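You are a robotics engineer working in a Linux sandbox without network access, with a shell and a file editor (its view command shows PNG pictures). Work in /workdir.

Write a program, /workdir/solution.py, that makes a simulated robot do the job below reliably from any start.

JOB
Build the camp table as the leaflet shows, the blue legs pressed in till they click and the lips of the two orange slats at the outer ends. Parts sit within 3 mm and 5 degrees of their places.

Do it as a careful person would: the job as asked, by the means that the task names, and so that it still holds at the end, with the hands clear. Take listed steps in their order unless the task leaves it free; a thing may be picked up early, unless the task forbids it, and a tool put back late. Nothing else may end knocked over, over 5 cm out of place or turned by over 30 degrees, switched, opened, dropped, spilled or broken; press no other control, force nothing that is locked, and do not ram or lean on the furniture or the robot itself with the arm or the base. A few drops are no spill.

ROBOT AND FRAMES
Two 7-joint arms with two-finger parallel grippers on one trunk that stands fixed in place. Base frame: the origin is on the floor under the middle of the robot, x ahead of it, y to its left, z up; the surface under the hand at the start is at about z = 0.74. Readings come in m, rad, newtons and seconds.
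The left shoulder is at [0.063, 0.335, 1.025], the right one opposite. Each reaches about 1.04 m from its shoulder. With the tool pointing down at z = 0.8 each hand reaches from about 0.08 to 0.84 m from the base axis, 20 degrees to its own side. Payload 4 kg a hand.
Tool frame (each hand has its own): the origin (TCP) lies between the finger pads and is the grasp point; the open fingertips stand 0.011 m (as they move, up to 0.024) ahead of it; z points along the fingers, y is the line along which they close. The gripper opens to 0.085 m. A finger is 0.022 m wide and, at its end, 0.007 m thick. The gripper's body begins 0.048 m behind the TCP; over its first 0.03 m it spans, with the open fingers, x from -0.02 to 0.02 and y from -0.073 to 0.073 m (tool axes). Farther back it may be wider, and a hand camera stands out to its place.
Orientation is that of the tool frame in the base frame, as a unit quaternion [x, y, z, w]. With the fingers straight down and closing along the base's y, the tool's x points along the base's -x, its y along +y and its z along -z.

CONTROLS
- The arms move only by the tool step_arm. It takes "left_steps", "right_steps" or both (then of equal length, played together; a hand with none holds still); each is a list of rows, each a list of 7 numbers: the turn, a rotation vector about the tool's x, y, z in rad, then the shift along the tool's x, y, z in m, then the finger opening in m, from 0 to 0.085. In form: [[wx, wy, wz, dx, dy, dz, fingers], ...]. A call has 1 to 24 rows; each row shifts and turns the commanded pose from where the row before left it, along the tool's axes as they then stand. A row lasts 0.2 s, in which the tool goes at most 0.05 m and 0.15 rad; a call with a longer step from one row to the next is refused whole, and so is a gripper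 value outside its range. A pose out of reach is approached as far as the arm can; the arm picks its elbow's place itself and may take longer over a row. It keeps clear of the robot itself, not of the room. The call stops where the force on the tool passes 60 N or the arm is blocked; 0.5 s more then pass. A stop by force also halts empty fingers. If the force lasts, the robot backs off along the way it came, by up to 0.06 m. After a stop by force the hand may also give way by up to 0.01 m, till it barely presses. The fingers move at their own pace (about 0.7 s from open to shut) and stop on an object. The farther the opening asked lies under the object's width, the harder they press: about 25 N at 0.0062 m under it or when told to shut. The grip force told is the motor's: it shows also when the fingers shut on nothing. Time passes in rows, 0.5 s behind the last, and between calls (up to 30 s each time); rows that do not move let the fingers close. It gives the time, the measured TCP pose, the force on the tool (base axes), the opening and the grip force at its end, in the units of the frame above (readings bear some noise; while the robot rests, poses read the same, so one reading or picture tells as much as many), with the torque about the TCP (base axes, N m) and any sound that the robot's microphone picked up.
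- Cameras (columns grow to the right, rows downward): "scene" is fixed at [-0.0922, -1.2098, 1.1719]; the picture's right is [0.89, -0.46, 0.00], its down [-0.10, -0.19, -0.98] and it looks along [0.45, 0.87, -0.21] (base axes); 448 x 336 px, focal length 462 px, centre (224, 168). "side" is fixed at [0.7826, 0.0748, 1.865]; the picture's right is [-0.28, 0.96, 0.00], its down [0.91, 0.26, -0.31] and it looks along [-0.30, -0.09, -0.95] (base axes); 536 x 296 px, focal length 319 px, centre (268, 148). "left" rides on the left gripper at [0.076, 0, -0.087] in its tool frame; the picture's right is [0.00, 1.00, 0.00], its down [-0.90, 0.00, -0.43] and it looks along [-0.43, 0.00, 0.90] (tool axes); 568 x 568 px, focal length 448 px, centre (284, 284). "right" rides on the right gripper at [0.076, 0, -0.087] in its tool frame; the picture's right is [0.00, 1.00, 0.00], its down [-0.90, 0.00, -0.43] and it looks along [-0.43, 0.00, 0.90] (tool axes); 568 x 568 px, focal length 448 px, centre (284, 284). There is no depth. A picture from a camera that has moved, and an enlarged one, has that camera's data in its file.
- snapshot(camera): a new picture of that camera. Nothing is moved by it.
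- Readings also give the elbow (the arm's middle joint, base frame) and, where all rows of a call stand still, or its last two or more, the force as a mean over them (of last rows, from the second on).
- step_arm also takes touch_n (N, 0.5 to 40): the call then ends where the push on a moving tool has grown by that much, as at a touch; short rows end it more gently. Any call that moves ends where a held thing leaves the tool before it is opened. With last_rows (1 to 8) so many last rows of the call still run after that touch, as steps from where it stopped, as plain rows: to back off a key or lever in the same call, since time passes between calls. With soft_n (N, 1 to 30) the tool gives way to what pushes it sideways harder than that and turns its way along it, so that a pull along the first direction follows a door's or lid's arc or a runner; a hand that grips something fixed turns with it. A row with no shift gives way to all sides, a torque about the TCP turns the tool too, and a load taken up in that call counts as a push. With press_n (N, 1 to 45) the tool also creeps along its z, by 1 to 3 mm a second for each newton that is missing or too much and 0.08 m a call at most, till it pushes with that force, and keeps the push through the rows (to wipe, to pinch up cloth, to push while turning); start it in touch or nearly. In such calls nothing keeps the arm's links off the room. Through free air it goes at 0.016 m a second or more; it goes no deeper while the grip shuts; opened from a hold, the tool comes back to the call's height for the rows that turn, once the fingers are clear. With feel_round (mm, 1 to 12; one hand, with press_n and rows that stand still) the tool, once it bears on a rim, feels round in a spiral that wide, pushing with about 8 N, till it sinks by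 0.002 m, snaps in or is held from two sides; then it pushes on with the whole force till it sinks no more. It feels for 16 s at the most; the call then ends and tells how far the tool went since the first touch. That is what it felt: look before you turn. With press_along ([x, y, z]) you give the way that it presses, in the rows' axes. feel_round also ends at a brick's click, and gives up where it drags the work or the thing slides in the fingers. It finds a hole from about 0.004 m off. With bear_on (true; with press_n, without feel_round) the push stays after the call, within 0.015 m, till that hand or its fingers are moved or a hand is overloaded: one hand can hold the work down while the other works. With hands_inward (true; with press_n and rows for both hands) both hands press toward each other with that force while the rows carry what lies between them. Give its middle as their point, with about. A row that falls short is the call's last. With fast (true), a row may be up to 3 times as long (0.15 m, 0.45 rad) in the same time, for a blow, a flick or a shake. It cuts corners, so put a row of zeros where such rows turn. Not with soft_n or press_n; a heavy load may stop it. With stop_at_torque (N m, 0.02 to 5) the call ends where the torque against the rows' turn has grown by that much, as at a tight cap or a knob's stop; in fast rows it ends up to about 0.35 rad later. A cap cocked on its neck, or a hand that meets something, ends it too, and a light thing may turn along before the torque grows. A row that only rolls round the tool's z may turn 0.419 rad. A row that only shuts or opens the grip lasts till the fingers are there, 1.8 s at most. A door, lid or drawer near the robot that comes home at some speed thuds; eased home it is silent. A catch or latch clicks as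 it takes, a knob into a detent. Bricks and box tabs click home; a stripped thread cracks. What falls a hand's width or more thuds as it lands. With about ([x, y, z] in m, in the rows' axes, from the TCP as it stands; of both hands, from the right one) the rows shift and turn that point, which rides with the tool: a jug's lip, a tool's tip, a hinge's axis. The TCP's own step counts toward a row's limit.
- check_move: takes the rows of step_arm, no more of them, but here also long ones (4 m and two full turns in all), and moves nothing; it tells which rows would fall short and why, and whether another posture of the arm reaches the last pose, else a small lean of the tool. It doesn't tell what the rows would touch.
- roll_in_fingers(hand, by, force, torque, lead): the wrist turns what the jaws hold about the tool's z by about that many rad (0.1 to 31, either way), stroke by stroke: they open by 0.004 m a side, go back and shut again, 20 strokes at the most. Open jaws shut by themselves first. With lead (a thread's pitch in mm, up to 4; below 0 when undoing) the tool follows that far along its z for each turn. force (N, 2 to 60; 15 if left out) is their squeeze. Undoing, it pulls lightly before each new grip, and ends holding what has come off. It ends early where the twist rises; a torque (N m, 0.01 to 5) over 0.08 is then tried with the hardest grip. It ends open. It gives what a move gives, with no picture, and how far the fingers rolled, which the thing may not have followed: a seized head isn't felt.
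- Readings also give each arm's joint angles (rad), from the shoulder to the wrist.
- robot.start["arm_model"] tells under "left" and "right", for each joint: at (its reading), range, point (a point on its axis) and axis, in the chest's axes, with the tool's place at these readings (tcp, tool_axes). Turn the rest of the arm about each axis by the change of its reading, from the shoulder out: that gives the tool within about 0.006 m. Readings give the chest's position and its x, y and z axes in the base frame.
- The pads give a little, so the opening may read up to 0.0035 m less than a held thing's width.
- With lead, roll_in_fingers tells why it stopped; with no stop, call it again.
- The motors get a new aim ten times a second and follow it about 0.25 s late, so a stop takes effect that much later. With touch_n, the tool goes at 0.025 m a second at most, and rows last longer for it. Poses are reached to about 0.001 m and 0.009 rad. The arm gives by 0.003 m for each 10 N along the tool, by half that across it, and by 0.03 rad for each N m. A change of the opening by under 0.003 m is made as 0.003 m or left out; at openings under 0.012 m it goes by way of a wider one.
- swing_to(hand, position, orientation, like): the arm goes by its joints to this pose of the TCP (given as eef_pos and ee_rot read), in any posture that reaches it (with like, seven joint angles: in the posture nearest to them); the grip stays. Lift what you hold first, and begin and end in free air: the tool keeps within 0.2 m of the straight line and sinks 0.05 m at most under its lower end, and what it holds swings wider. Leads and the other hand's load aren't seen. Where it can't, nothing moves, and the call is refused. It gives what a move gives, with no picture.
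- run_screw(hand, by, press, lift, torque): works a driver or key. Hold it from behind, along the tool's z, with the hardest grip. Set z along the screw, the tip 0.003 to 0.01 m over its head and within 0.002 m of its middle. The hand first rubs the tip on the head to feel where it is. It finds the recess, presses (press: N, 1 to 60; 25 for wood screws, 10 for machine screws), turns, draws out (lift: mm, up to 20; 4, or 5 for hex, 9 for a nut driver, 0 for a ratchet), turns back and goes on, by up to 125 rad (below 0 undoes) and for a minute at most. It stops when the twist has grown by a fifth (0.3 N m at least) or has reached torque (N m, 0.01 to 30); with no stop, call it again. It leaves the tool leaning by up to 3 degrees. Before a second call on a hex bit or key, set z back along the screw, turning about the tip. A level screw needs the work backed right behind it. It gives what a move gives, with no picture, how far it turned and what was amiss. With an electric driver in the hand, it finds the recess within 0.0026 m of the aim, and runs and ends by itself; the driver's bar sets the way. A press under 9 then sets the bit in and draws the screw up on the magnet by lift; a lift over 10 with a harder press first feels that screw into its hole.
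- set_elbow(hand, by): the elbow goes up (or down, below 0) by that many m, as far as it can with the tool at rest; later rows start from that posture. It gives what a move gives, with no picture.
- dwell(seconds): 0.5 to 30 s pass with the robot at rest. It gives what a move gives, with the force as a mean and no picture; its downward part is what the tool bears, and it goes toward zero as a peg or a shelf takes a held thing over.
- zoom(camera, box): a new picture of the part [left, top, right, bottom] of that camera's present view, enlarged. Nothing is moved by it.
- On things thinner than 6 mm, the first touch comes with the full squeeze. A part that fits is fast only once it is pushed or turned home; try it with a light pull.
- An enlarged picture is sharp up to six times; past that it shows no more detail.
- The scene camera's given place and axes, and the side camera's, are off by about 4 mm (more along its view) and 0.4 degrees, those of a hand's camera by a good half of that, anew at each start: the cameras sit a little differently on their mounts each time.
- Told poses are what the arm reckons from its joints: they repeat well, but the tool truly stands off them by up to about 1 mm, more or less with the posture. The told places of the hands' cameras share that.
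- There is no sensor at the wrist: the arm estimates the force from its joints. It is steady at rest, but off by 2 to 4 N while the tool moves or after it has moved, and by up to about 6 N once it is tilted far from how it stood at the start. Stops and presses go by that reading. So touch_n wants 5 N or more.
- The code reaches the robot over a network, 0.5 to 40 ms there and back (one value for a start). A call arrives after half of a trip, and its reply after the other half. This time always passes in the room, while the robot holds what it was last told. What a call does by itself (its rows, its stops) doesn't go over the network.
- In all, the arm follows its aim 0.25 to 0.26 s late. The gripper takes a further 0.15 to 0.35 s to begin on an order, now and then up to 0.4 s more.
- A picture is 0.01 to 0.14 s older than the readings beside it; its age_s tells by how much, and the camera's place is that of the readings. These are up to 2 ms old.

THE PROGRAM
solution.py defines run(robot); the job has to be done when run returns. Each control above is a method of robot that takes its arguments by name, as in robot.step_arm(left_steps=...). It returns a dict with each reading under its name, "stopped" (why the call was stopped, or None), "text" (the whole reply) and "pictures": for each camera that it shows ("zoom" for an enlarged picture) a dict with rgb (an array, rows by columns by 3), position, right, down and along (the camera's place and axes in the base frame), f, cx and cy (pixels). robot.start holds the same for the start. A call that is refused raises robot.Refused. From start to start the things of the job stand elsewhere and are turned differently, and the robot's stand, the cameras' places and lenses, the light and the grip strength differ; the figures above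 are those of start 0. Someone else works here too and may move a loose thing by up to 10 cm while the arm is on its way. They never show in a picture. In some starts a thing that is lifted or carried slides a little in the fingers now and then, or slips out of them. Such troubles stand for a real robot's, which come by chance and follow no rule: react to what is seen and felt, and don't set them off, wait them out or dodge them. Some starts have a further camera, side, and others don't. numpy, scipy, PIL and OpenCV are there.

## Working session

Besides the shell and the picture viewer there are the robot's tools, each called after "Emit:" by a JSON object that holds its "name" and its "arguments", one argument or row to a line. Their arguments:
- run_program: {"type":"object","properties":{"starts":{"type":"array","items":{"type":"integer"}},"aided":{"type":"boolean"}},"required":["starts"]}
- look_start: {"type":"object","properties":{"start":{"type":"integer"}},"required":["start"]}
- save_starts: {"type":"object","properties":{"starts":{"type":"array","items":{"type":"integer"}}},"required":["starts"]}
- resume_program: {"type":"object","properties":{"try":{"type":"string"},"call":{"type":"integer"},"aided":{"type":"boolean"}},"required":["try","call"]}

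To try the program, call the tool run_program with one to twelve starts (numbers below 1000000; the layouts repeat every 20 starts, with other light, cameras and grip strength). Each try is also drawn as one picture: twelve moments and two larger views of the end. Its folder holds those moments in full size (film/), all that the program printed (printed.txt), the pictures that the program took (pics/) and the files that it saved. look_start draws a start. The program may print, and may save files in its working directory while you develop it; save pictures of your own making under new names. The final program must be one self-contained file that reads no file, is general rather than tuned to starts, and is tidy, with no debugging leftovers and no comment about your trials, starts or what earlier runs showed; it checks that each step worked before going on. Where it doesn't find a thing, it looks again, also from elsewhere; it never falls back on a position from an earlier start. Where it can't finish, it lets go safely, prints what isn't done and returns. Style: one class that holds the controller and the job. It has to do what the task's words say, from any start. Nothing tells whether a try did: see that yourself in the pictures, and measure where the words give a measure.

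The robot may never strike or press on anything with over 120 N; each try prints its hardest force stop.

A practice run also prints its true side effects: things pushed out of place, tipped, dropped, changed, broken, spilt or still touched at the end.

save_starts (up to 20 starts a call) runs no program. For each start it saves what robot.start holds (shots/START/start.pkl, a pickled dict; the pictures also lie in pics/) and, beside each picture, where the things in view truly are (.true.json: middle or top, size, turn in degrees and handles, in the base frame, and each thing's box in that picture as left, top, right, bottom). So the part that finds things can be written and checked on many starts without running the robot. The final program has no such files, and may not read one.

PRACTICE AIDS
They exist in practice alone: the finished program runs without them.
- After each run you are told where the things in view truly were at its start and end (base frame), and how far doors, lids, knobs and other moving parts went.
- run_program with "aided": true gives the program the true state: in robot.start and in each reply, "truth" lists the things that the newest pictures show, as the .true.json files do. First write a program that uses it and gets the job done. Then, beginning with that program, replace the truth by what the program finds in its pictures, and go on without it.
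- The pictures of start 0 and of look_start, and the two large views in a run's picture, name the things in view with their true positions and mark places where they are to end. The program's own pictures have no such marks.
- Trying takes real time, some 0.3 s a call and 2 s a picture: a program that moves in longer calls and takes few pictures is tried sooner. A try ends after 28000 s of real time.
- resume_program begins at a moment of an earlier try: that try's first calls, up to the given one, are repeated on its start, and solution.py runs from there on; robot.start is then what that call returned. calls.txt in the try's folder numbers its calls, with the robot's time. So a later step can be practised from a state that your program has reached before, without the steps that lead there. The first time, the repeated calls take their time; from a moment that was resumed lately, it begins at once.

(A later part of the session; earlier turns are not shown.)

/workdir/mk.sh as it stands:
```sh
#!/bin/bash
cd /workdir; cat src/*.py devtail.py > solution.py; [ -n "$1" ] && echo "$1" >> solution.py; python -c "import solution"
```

View /workdir/runs/028_start140/film.png

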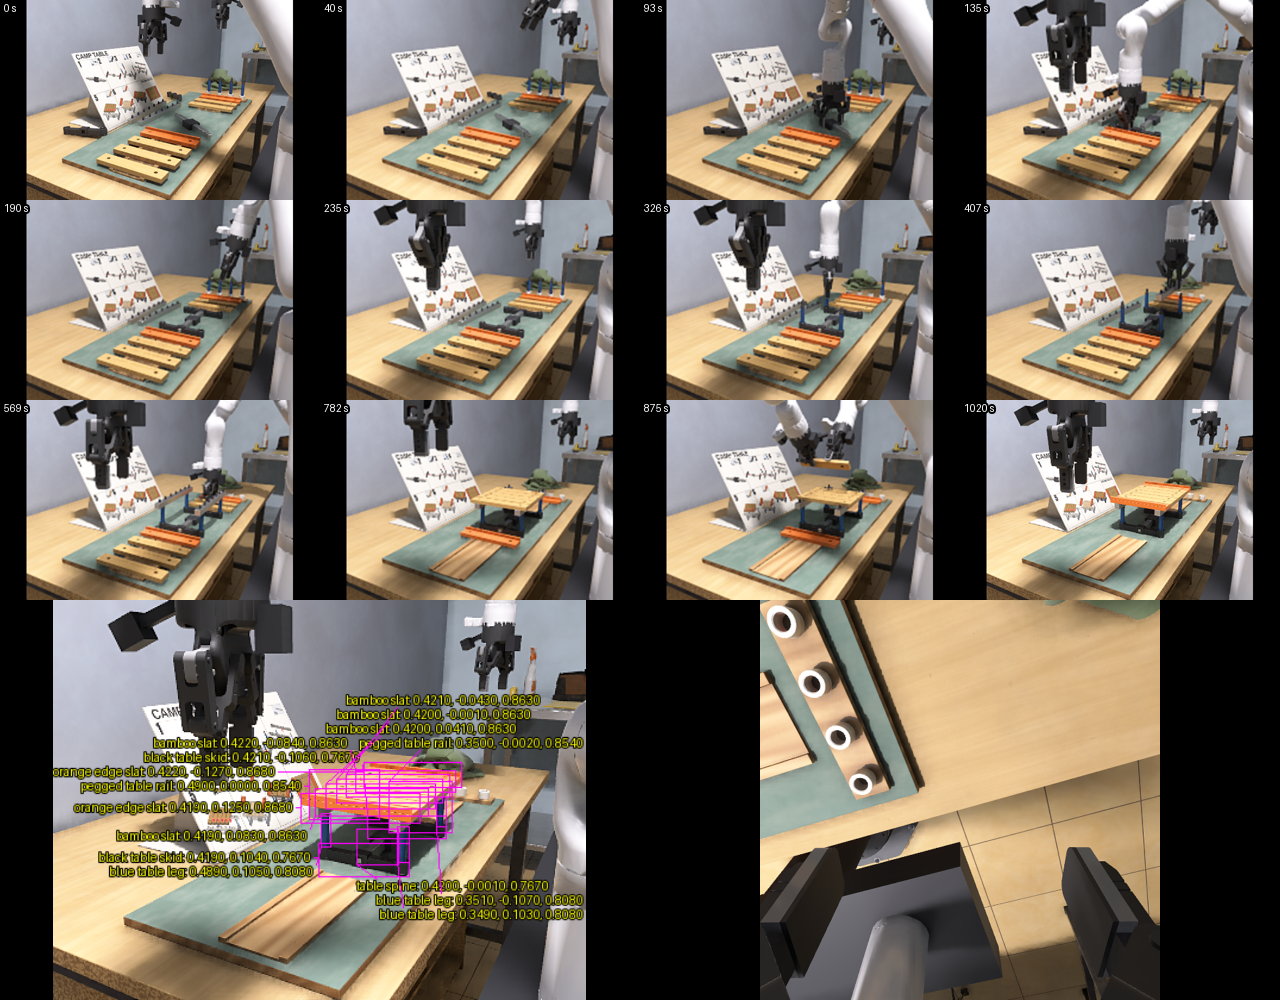

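```bash
cd /workdir && cp -r src old/src_028 && ./mk.sh && timeout 570 python -u dry.py 2>&1 | tail -24
```

```text
8 the table is built
   calls 337 clock 472 t 13 bad [-136]
9 the table is built
   calls 334 clock 477 t 11 bad [-137, 1, 6]
10 the table is built
   calls 334 clock 475 t 10 bad [-137, 1, 2, 4, 6]
11 the table is built
   calls 337 clock 482 t 10 bad [-138, 1]
12 the table is built
   calls 333 clock 474 t 10 bad [-136, 1, 2, 4, 6]
13 the table is built
   calls 332 clock 470 t 11 bad [-137, 1]
14 the table is built
   calls 333 clock 463 t 11 bad [-136]
15 the table is built
   calls 332 clock 465 t 11 bad [-137, 1, 2, 6]
16 the table is built
   calls 334 clock 474 t 11 bad [-137, 1, 2, 6]
17 the table is built
   calls 333 clock 470 t 11 bad [-137, 1, 6]
18 the table is built
   calls 337 clock 481 t 11 bad [-137, 1, 2, 4, 6]
19 the table is built
   calls 336 clock 479 t 12 bad [-139, 1, 127, 144, 164, 332]
```

```bash
cd /workdir && cat dry.py | cut -c1-200; grep -nE 'BAD|LIMIT|NEAR|bad' tmp/dry19.txt | head -20
```

```text
"""dry.py layouts: kinematic dry run without vision, to check the planning"""
import sys,pickle
sys.path.insert(0,'/workdir')
from vt import *
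exec(open('/workdir/devtail.py').read())
LEAF=pickle.load(open('/workdir/tmp/leaf.pkl','rb'))
class Dry:
    class Refused(Exception): pass
    def __init__(s,L):
        s.start=pickle.load(open('/workdir/shots/%d/start.pkl'%L,'rb')); s.r={k:v for k,v in s.start.items() if k!='pictures'}; s.width=dict.fromkeys(HANDS,0.); s.P={}; s.bad=[]
        for h in HANDS: s.put(h,pointing_down((.4,.3 if h=='left' else -.3,1.1),0))
    def put(s,h,p):
        s.P[h]=p; s.r[h+'_eef_pos']=p[:3,3].tolist(); s.r[h+'_ee_rot']=Rotation.from_matrix(p[:3,:3]).as_quat().tolist()
    def swing_to(s,hand,position,orientation,like):
        p=shift(*position); p[:3,:3]=Rotation.from_quat(orientation).as_matrix(); s.put(hand,p); return dict(s.r,stopped=None)
    def dwell(s,seconds): s.r['clock']+=seconds; return dict(s.r,stopped=None,text='')
    def step_arm(s,**k):
        b=DEV.b
        for h in HANDS:
            rows=k.get(h+'_steps',[]); assert len(rows)<=24
            for r in rows:
                assert np.linalg.norm(r[:3])<=.15 and np.linalg.norm(r[3:6])<=.05,r
                p=s.P[h]@nudge([*r[3:6],*r[:3]]); s.put(h,p); s.r[h+'_opening']=max(r[6],s.width[h] if r[6]==0 else 0)
                if strain(b.shoulder[h],p)==np.inf: s.bad.append(DEV.n+1); log('INF',h,ps(p),'span %.3f'%np.linalg.norm(wrist(p)-b.shoulder[h]))
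                c=clearance(apply(p,hand_shape(round(s.r[h+'_opening']*1000)).skin),[t for t in b.obstacles(h) if t is not s.target])
                if c<-0.0005: s.bad.append(-DEV.n-1); log('HIT',h,ps(p),c)
            s.r['clock']+=.2*len(rows)+.5*bool(rows)
        return dict(s.r,stopped=None,heard='snap',text='')
def rig(L):
    R=Dry(L); R.target=None; T=TableBuilder
    def explore(b):
        b.table=.74; b.parts=true_parts('start%d'%L); m,b.fixtures=LEAF[L]; b.fixtures=[body(LEAFLET,b.fixtures)]
        b.mat=body(make_shape([block(166,440,(-15,0))],spacing=1),m); rel=b.relief([])
        for p in b.parts:
            if p.kind=='orange' and p.pose[1,1]>0: p.pose=p.pose@HALF_TURN
            if p.kind in('skid','rail') and p.tilt>0: p.pose=b.resting(p.kind,level(p.pose),turn('x',np.pi/2*(p.tilt>45)),rel)
            if p.kind in('leg','bamboo','orange'): b.fixtures.append(body(CUP if p.kind=='leg' else RACK,shift(*p.pose[:2,3],.755)@turn('z',heading(m))))
        b.choose_site()
    def look(b,h,resting=False):
        R.dwell(.5)
        p=b.held[h]
        if p: p.pose=b.tool(h)@p.grip
        return SimpleNamespace(tool=b.tool(h))
    T.explore=explore; T.look=look; T.review=lambda b,**k:None; T.mend_posture=lambda *a:None; T.snapshot=lambda *a:None; T.calibrate=lambda *a:None; T.view_from=lambda *a:None; T.turn_right_side_up=l
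    T.measure=lambda b,things,*a,**k: SimpleNamespace(poses=[t.pose for t in things],good=True,evidence=1,count=500,share=.6)
    if not hasattr(T,'_take'): T._take=T.take; T._letgo=T.let_go
    def take(b,h,p,w): R.width[h]=w.width; R.target=p; return T._take(b,h,p,w)
    def let_go(b,h,*a): R.width[h]=0; return T._letgo(b,h,*a)
    T.bear_down=lambda *a,**k:True; T.take=take; T.let_go=let_go; T.PATIENCE=0; T.take_stock=lambda *a:None
    return R
def dry(L):
    R=rig(L)
    DEV.n=0; DEV.depth=0; DEV.t0=t=time.time(); print(L,end=' '); run(R,'/workdir/tmp/dry%d.txt'%L); print('   calls',DEV.n,'clock %.0f'%R.r['clock'],'t %.0f'%(time.time()-t),'bad',sorted(set(R.bad)))
if __name__=='__main__':
  for L in sys.argv[1:] or range(20): dry(int(L))
```

Emit:
{"name": "run_program", "arguments": {
  "starts": [206,226,152,153,154,155,156,159]
}}

```text
start 206: the program ran to its end; ended at 854 s after 676 calls; force stops 0; side effects: none; picture: runs/029_start206/film.png
truly, at the start (base frame, m): table spine middle [0.528, 0.067, 0.767], turned 32.0 degrees; black table skid middle [0.821, 0.424, 0.76], turned 68.0 degrees; pegged table rail middle [0.693, 0.102, 0.77], turned -89.0 degrees; black table skid middle [0.787, -0.209, 0.763], turned 32.0 degrees; pegged table rail middle [0.743, 0.103, 0.77], turned -89.0 degrees; bamboo slat middle [0.549, 0.504, 0.769], turned -89.0 degrees; bamboo slat middle [0.55, 0.436, 0.769], turned -89.0 degrees; bamboo slat middle [0.552, 0.368, 0.769], turned -89.0 degrees; bamboo slat middle [0.562, -0.082, 0.769], turned -89.0 degrees; bamboo slat middle [0.563, -0.15, 0.769], turned -89.0 degrees; orange edge slat middle [0.553, 0.3, 0.773], turned -89.0 degrees; orange edge slat middle [0.565, -0.218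, 0.773], turned -89.0 degrees; blue table leg middle [0.481, -0.293, 0.813], turned -89.0 degrees; blue table leg middle [0.536, -0.292, 0.813], turned -89.0 degrees; blue table leg middle [0.591, -0.291, 0.813], turned -89.0 degrees; blue table leg middle [0.646, -0.289, 0.813], turned -89.0 degrees
truly, at the end (base frame, m): table spine middle [0.535, 0.108, 0.767], turned 91.0 degrees; black table skid middle [0.533, 0.213, 0.767], turned -89.0 degrees; pegged table rail middle [0.464, 0.108, 0.854], turned -90.0 degrees; black table skid middle [0.535, 0.003, 0.767], turned 90.0 degrees; pegged table rail middle [0.605, 0.109, 0.854], turned 91.0 degrees; bamboo slat middle [0.536, 0.024, 0.863], turned -90.0 degrees; bamboo slat middle [0.534, 0.193, 0.863], turned -89.0 degrees; bamboo slat middle [0.533, 0.15, 0.863], turned -90.0 degrees; bamboo slat middle [0.534, 0.108, 0.863], turned -90.0 degrees; bamboo slat middle [0.535, 0.067, 0.863], turned -90.0 degrees; orange edge slat middle [0.533, 0.235, 0.868], turned 91.0 degrees; orange edge slat middle [0.535, -0.018, 0.868], turned -89.0 degrees; blue table leg middle [0.603, 0.214, 0.808], turned 2.0 degrees; blue table leg middle [0.605, 0.004, 0.808], turned -59.0 degrees; blue table leg middle [0.465, 0.002, 0.808], turned -58.0 degrees; blue table leg middle [0.463, 0.212, 0.808], turned -27.0 degrees
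the table is built

start 226: the program ran to its end; ended at 920 s after 724 calls; force stops 0; side effects: none; picture: runs/029_start226/film.png
truly, at the start (base frame, m): table spine middle [0.528, 0.067, 0.767], turned 32.0 degrees; black table skid middle [0.821, 0.424, 0.76], turned 68.0 degrees; pegged table rail middle [0.693, 0.102, 0.77], turned -89.0 degrees; black table skid middle [0.787, -0.209, 0.763], turned 32.0 degrees; pegged table rail middle [0.743, 0.103, 0.77], turned -89.0 degrees; bamboo slat middle [0.549, 0.504, 0.769], turned -89.0 degrees; bamboo slat middle [0.55, 0.436, 0.769], turned -89.0 degrees; bamboo slat middle [0.552, 0.368, 0.769], turned -89.0 degrees; bamboo slat middle [0.562, -0.082, 0.769], turned -89.0 degrees; bamboo slat middle [0.563, -0.15, 0.769], turned -89.0 degrees; orange edge slat middle [0.553, 0.3, 0.773], turned -89.0 degrees; orange edge slat middle [0.565, -0.218, 0.773], turned -89.0 degrees; blue table leg middle [0.481, -0.293, 0.813], turned -89.0 degrees; blue table leg middle [0.536, -0.292, 0.813], turned -89.0 degrees; blue table leg middle [0.591, -0.291, 0.813], turned -89.0 degrees; blue table leg middle [0.646, -0.289, 0.813], turned -89.0 degrees
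truly, at the end (base frame, m): table spine middle [0.532, 0.108, 0.767], turned 90.0 degrees; black table skid middle [0.532, 0.213, 0.767], turned -90.0 degrees; pegged table rail middle [0.462, 0.107, 0.854], turned -90.0 degrees; black table skid middle [0.532, 0.003, 0.767], turned 90.0 degrees; pegged table rail middle [0.602, 0.108, 0.854], turned -90.0 degrees; bamboo slat middle [0.532, 0.024, 0.863], turned -90.0 degrees; bamboo slat middle [0.531, 0.192, 0.863], turned -90.0 degrees; bamboo slat middle [0.533, 0.15, 0.863], turned -89.0 degrees; bamboo slat middle [0.531, 0.108, 0.863], turned -90.0 degrees; bamboo slat middle [0.533, 0.066, 0.863], turned -89.0 degrees; orange edge slat middle [0.532, 0.234, 0.868], turned 91.0 degrees; orange edge slat middle [0.532, -0.018, 0.868], turned -90.0 degrees; blue table leg middle [0.602, 0.214, 0.808], turned 1.0 degrees; blue table leg middle [0.602, 0.003, 0.808], turned -58.0 degrees; blue table leg middle [0.462, 0.003, 0.808], turned -58.0 degrees; blue table leg middle [0.462, 0.213, 0.808], turned -28.0 degrees
setback: the rail is no longer where it was
the table is built

start 152: the program ran to its end; ended at 781 s after 635 calls; force stops 0; side effects: none; picture: runs/029_start152/film.png
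truly, at the start (base frame, m): table spine middle [0.411, -0.127, 0.767], turned 178.0 degrees; black table skid middle [0.632, 0.306, 0.767], turned -169.0 degrees; pegged table rail middle [0.601, -0.059, 0.77], turned -92.0 degrees; black table skid middle [0.652, -0.413, 0.767], turned -58.0 degrees; pegged table rail middle [0.651, -0.061, 0.77], turned -92.0 degrees; bamboo slat middle [0.479, 0.35, 0.769], turned -92.0 degrees; bamboo slat middle [0.477, 0.282, 0.769], turned -92.0 degrees; bamboo slat middle [0.475, 0.214, 0.769], turned -92.0 degrees; bamboo slat middle [0.46, -0.236, 0.769], turned -92.0 degrees; bamboo slat middle [0.458, -0.304, 0.769], turned -92.0 degrees; orange edge slat middle [0.473, 0.146, 0.773], turned -92.0 degrees; orange edge slat middle [0.456, -0.372, 0.773], turned -92.0 degrees; blue table leg middle [0.369, -0.442, 0.813], turned -92.0 degrees; blue table leg middle [0.424, -0.444, 0.813], turned -92.0 degrees; blue table leg middle [0.479, -0.445, 0.813], turned -92.0 degrees; blue table leg middle [0.534, -0.447, 0.813], turned -92.0 degrees
truly, at the end (base frame, m): table spine middle [0.45, -0.046, 0.767], turned -91.0 degrees; black table skid middle [0.449, -0.152, 0.767], turned -91.0 degrees; pegged table rail middle [0.381, -0.045, 0.854], turned -91.0 degrees; black table skid middle [0.453, 0.059, 0.767], turned -91.0 degrees; pegged table rail middle [0.521, -0.048, 0.854], turned -91.0 degrees; bamboo slat middle [0.449, -0.13, 0.863], turned -92.0 degrees; bamboo slat middle [0.453, 0.037, 0.863], turned -91.0 degrees; bamboo slat middle [0.452, -0.005, 0.863], turned -91.0 degrees; bamboo slat middle [0.451, -0.047, 0.863], turned -91.0 degrees; bamboo slat middle [0.45, -0.088, 0.863], turned -91.0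 degrees; orange edge slat middle [0.454, 0.079, 0.868], turned 89.0 degrees; orange edge slat middle [0.449, -0.172, 0.868], turned -92.0 degrees; blue table leg middle [0.523, 0.057, 0.808], turned -33.0 degrees; blue table leg middle [0.383, 0.06, 0.808], turned -3.0 degrees; blue table leg middle [0.379, -0.15, 0.808], turned -32.0 degrees; blue table leg middle [0.519, -0.153, 0.808], turned -63.0 degrees
the table is built

start 153: the program ran to its end; ended at 829 s after 673 calls; force stops 0; side effects: none; picture: runs/029_start153/film.png
truly, at the start (base frame, m): table spine middle [0.551, 0.105, 0.767], turned -108.0 degrees; black table skid middle [0.786, 0.41, 0.76], turned 54.0 degrees; pegged table rail middle [0.653, 0.09, 0.77], turned -90.0 degrees; black table skid middle [0.778, -0.208, 0.76], turned 130.0 degrees; pegged table rail middle [0.703, 0.09, 0.77], turned -90.0 degrees; bamboo slat middle [0.518, 0.495, 0.769], turned -90.0 degrees; bamboo slat middle [0.518, 0.427, 0.769], turned -90.0 degrees; bamboo slat middle [0.518, 0.359, 0.769], turned -90.0 degrees; bamboo slat middle [0.518, -0.091, 0.769], turned -90.0 degrees; bamboo slat middle [0.518, -0.159, 0.769], turned -90.0 degrees; orange edge slat middle [0.518, 0.291, 0.773], turned -90.0 degrees; orange edge slat middle [0.518, -0.227, 0.773], turned -90.0 degrees; blue table leg middle [0.433, -0.3, 0.813], turned -90.0 degrees; blue table leg middle [0.488, -0.3, 0.813], turned -90.0 degrees; blue table leg middle [0.543, -0.3, 0.813], turned -90.0 degrees; blue table leg middle [0.598, -0.3, 0.813], turned -90.0 degrees
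truly, at the end (base frame, m): table spine middle [0.493, 0.1, 0.767], turned -90.0 degrees; black table skid middle [0.493, -0.005, 0.767], turned -90.0 degrees; pegged table rail middle [0.423, 0.101, 0.854], turned -90.0 degrees; black table skid middle [0.493, 0.206, 0.767], turned 90.0 degrees; pegged table rail middle [0.563, 0.1, 0.854], turned -90.0 degrees; bamboo slat middle [0.494, 0.016, 0.863], turned -90.0 degrees; bamboo slat middle [0.494, 0.184, 0.863], turned -90.0 degrees; bamboo slat middle [0.494, 0.143, 0.863], turned -91.0 degrees; bamboo slat middle [0.494, 0.1, 0.863], turned -90.0 degrees; bamboo slat middle [0.493, 0.059, 0.863], turned -90.0 degrees; orange edge slat middle [0.493, 0.227, 0.868], turned 90.0 degrees; orange edge slat middle [0.493, -0.026, 0.868], turned -90.0 degrees; blue table leg middle [0.423, -0.005, 0.808], turned -60.0 degrees; blue table leg middle [0.563, -0.005, 0.808], turned -60.0 degrees; blue table leg middle [0.423, 0.206, 0.808], turned -30.0 degrees; blue table leg middle [0.563, 0.206, 0.808], turned -30.0 degrees
the table is built

start 154: the program ran to its end; ended at 743 s after 609 calls; force stops 0; side effects: none; picture: runs/029_start154/film.png
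truly, at the start (base frame, m): table spine middle [0.357, 0.01, 0.767], turned 150.0 degrees; black table skid middle [0.586, 0.277, 0.765], turned 90.0 degrees; pegged table rail middle [0.503, 0.04, 0.77], turned -90.0 degrees; black table skid middle [0.642, -0.264, 0.76], turned -66.0 degrees; pegged table rail middle [0.553, 0.04, 0.77], turned -90.0 degrees; bamboo slat middle [0.368, 0.445, 0.769], turned -90.0 degrees; bamboo slat middle [0.368, 0.377, 0.769], turned -90.0 degrees; bamboo slat middle [0.368, 0.309, 0.769], turned -90.0 degrees; bamboo slat middle [0.368, -0.141, 0.769], turned -90.0 degrees; bamboo slat middle [0.368, -0.209, 0.769], turned -90.0 degrees; orange edge slat middle [0.368, 0.241, 0.773], turned -90.0 degrees; orange edge slat middle [0.368, -0.277, 0.773], turned -90.0 degrees; blue table leg middle [0.283, -0.35, 0.813], turned -90.0 degrees; blue table leg middle [0.338, -0.35, 0.813], turned -90.0 degrees; blue table leg middle [0.393, -0.35, 0.813], turned -90.0 degrees; blue table leg middle [0.448, -0.35, 0.813], turned -90.0 degrees
truly, at the end (base frame, m): table spine middle [0.369, 0.046, 0.767], turned 89.0 degrees; black table skid middle [0.367, -0.059, 0.767], turned 89.0 degrees; pegged table rail middle [0.299, 0.047, 0.854], turned -91.0 degrees; black table skid middle [0.371, 0.151, 0.767], turned -91.0 degrees; pegged table rail middle [0.439, 0.045, 0.854], turned -91.0 degrees; bamboo slat middle [0.368, -0.038, 0.863], turned -91.0 degrees; bamboo slat middle [0.37, 0.13, 0.863], turned -91.0 degrees; bamboo slat middle [0.37, 0.087, 0.863], turned -91.0 degrees; bamboo slat middle [0.369, 0.046, 0.863], turned -91.0 degrees; bamboo slat middle [0.369, 0.004, 0.863], turned -91.0 degrees; orange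 edge slat middle [0.373, 0.172, 0.868], turned 89.0 degrees; orange edge slat middle [0.366, -0.08, 0.868], turned -91.0 degrees; blue table leg middle [0.297, -0.058, 0.808], turned -30.0 degrees; blue table leg middle [0.437, -0.061, 0.808], turned -61.0 degrees; blue table leg middle [0.301, 0.152, 0.808], turned -31.0 degrees; blue table leg middle [0.441, 0.151, 0.808], turned -31.0 degrees
the table is built

start 155: the program ran to its end; ended at 799 s after 674 calls; force stops 0; side effects: none; picture: runs/029_start155/film.png
truly, at the start (base frame, m): table spine middle [0.397, 0.033, 0.767], turned 83.0 degrees; black table skid middle [0.713, 0.27, 0.761], turned -82.0 degrees; pegged table rail middle [0.587, 0.007, 0.77], turned -90.0 degrees; black table skid middle [0.652, -0.381, 0.767], turned -169.0 degrees; pegged table rail middle [0.637, 0.007, 0.77], turned -90.0 degrees; bamboo slat middle [0.449, 0.411, 0.769], turned -90.0 degrees; bamboo slat middle [0.45, 0.343, 0.769], turned -90.0 degrees; bamboo slat middle [0.45, 0.275, 0.769], turned -90.0 degrees; bamboo slat middle [0.453, -0.175, 0.769], turned -90.0 degrees; bamboo slat middle [0.453, -0.243, 0.769], turned -90.0 degrees; orange edge slat middle [0.451, 0.207, 0.773], turned -90.0 degrees; orange edge slat middle [0.453, -0.311, 0.773], turned -90.0 degrees; blue table leg middle [0.369, -0.384, 0.813], turned -90.0 degrees; blue table leg middle [0.424, -0.384, 0.813], turned -90.0 degrees; blue table leg middle [0.479, -0.384, 0.813], turned -90.0 degrees; blue table leg middle [0.534, -0.383, 0.813], turned -90.0 degrees
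truly, at the end (base frame, m): table spine middle [0.452, 0.017, 0.767], turned 90.0 degrees; black table skid middle [0.451, 0.122, 0.767], turned -90.0 degrees; pegged table rail middle [0.382, 0.017, 0.854], turned -90.0 degrees; black table skid middle [0.453, -0.088, 0.767], turned -90.0 degrees; pegged table rail middle [0.523, 0.017, 0.854], turned -90.0 degrees; bamboo slat middle [0.454, -0.067, 0.863], turned -90.0 degrees; bamboo slat middle [0.452, 0.101, 0.863], turned -90.0 degrees; bamboo slat middle [0.452, 0.059, 0.863], turned -90.0 degrees; bamboo slat middle [0.453, 0.017, 0.863], turned -89.0 degrees; bamboo slat middle [0.453, -0.025, 0.863], turned -90.0 degrees; orange edge slat middle [0.451, 0.143, 0.868], turned 91.0 degrees; orange edge slat middle [0.453, -0.109, 0.868], turned -90.0 degrees; blue table leg middle [0.383, -0.088, 0.808], turned -59.0 degrees; blue table leg middle [0.523, -0.087, 0.808], turned -60.0 degrees; blue table leg middle [0.381, 0.122, 0.808], turned -29.0 degrees; blue table leg middle [0.521, 0.123, 0.808], turned -30.0 degrees
the table is built

start 156: the program ran to its end; ended at 816 s after 674 calls; force stops 0; side effects: none; picture: runs/029_start156/film.png
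truly, at the start (base frame, m): table spine middle [0.488, 0.072, 0.767], turned 16.0 degrees; black table skid middle [0.698, 0.441, 0.767], turned -13.0 degrees; pegged table rail middle [0.664, 0.086, 0.77], turned -90.0 degrees; black table skid middle [0.73, -0.314, 0.767], turned -162.0 degrees; pegged table rail middle [0.714, 0.086, 0.77], turned -90.0 degrees; bamboo slat middle [0.529, 0.491, 0.769], turned -90.0 degrees; bamboo slat middle [0.529, 0.423, 0.769], turned -90.0 degrees; bamboo slat middle [0.529, 0.355, 0.769], turned -90.0 degrees; bamboo slat middle [0.529, -0.095, 0.769], turned -90.0 degrees; bamboo slat middle [0.529, -0.163, 0.769], turned -90.0 degrees; orange edge slat middle [0.529, 0.287, 0.773], turned -90.0 degrees; orange edge slat middle [0.529, -0.231, 0.773], turned -90.0 degrees; blue table leg middle [0.444, -0.304, 0.813], turned -90.0 degrees; blue table leg middle [0.499, -0.304, 0.813], turned -90.0 degrees; blue table leg middle [0.554, -0.304, 0.813], turned -90.0 degrees; blue table leg middle [0.609, -0.304, 0.813], turned -90.0 degrees
truly, at the end (base frame, m): table spine middle [0.505, 0.096, 0.767], turned 90.0 degrees; black table skid middle [0.504, 0.201, 0.767], turned -89.0 degrees; pegged table rail middle [0.435, 0.096, 0.854], turned -90.0 degrees; black table skid middle [0.506, -0.009, 0.767], turned -90.0 degrees; pegged table rail middle [0.575, 0.097, 0.854], turned -89.0 degrees; bamboo slat middle [0.506, 0.012, 0.863], turned -90.0 degrees; bamboo slat middle [0.505, 0.18, 0.863], turned -89.0 degrees; bamboo slat middle [0.505, 0.138, 0.863], turned -90.0 degrees; bamboo slat middle [0.505, 0.096, 0.863], turned -89.0 degrees; bamboo slat middle [0.506, 0.054, 0.863], turned -89.0 degrees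; orange edge slat middle [0.504, 0.222, 0.868], turned 91.0 degrees; orange edge slat middle [0.506, -0.03, 0.868], turned -89.0 degrees; blue table leg middle [0.436, -0.01, 0.808], turned -59.0 degrees; blue table leg middle [0.576, -0.009, 0.808], turned -61.0 degrees; blue table leg middle [0.434, 0.2, 0.808], turned -29.0 degrees; blue table leg middle [0.574, 0.202, 0.808], turned -30.0 degrees
the table is built

start 159: the program ran to its end; ended at 886 s after 706 calls; force stops 0; side effects: none; picture: runs/029_start159/film.png
truly, at the start (base frame, m): table spine middle [0.279, 0.106, 0.767], turned 116.0 degrees; black table skid middle [0.618, 0.445, 0.752], turned -170.0 degrees; pegged table rail middle [0.492, -0.121, 0.77], turned -91.0 degrees; black table skid middle [0.524, -0.357, 0.767], turned 151.0 degrees; pegged table rail middle [0.548, 0.133, 0.77], turned -96.0 degrees; bamboo slat middle [0.355, 0.484, 0.769], turned -90.0 degrees; bamboo slat middle [0.355, 0.416, 0.769], turned -90.0 degrees; bamboo slat middle [0.355, 0.348, 0.769], turned -90.0 degrees; bamboo slat middle [0.357, -0.102, 0.769], turned -90.0 degrees; bamboo slat middle [0.357, -0.17, 0.769], turned -90.0 degrees; orange edge slat middle [0.356, 0.28, 0.773], turned -90.0 degrees; orange edge slat middle [0.357, -0.238, 0.773], turned -90.0 degrees; blue table leg middle [0.272, -0.311, 0.813], turned -90.0 degrees; blue table leg middle [0.327, -0.311, 0.813], turned -90.0 degrees; blue table leg middle [0.382, -0.311, 0.813], turned -90.0 degrees; blue table leg middle [0.437, -0.31, 0.813], turned -90.0 degrees
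truly, at the end (base frame, m): table spine middle [0.36, 0.088, 0.767], turned 90.0 degrees; black table skid middle [0.36, -0.017, 0.767], turned 90.0 degrees; pegged table rail middle [0.43, 0.089, 0.854], turned -90.0 degrees; black table skid middle [0.359, 0.193, 0.767], turned 90.0 degrees; pegged table rail middle [0.29, 0.087, 0.854], turned -90.0 degrees; bamboo slat middle [0.36, 0.004, 0.863], turned -90.0 degrees; bamboo slat middle [0.359, 0.172, 0.863], turned -90.0 degrees; bamboo slat middle [0.36, 0.13, 0.863], turned -89.0 degrees; bamboo slat middle [0.359, 0.089, 0.863], turned -89.0 degrees; bamboo slat middle [0.36, 0.046, 0.863], turned -90.0 degrees; orange edge slat middle [0.359, 0.214, 0.868], turned 90.0 degrees; orange edge slat middle [0.361, -0.038, 0.868], turned -89.0 degrees; blue table leg middle [0.43, -0.017, 0.808], turned -91.0 degrees; blue table leg middle [0.29, -0.017, 0.808], turned -30.0 degrees; blue table leg middle [0.289, 0.193, 0.808], turned -30.0 degrees; blue table leg middle [0.429, 0.193, 0.808], turned -30.0 degrees
setback: the skid is no longer where it was
the table is built
```

```bash
cd /workdir; grep -E 'INF|HIT' tmp/dry19.txt | cut -c1-120 | head -20; for r in runs/029_*; do echo $r $(grep -cE 'SHORT' $r/log.txt); grep -E 'SETBACK|REFUSED|WAYOUT|regrasp|shove|find_frame|END' $r/log.txt | cut -c1-110 | sed 's/  */ /g'; done; cat src/b_vision.py | head -5
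```

```text
   0   INF left [462.7 0.4 1048.2|-179.9 0.0 131.5] span 0.619
   0   INF left [466.2 -16.2 1045.3|-179.9 -0.0 138.8] span 0.628
   0   INF left [469.7 -32.9 1042.5|-179.9 -0.0 146.1] span 0.639
 126    INF right [360.0 8.5 1010.0|180.0 -25.0 -0.0] span 0.465
 138    HIT left [360.0 214.9 784.2|180.0 0.0 -0.0] -0.0008363636363649951
 138    HIT left [360.0 214.0 784.2|180.0 0.0 -0.0] -0.001700000000001478
 138    HIT right [360.0 -37.9 784.2|180.0 0.0 -0.0] -0.0008363636363627296
 138    HIT right [360.0 -37.0 784.2|180.0 0.0 -0.0] -0.0016999999999988066
 143     INF right [360.0 8.5 1010.0|180.0 -25.0 -0.0] span 0.465
 163    INF right [360.0 8.5 1010.0|180.0 -25.0 -0.0] span 0.465
 331   INF left [360.0 8.5 1010.0|180.0 -25.0 0.0] span 0.453
runs/029_start152 0
 635 END t=682
runs/029_start153 0
 673 END t=711
runs/029_start154 0
 609 END t=656
runs/029_start155 0
 674 END t=706
runs/029_start156 0
 674 END t=707
runs/029_start159 0
 100 SETBACK the skid is no longer where it was
 706 END t=757
runs/029_start206 0
 676 END t=726
runs/029_start226 0
 358 SETBACK the rail is no longer where it was
 724 END t=757

# ---------------------------------------------------------------- pictures

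def blurred(image, sigma):
    return cv2.GaussianBlur(image, (0, 0), sigma)
```

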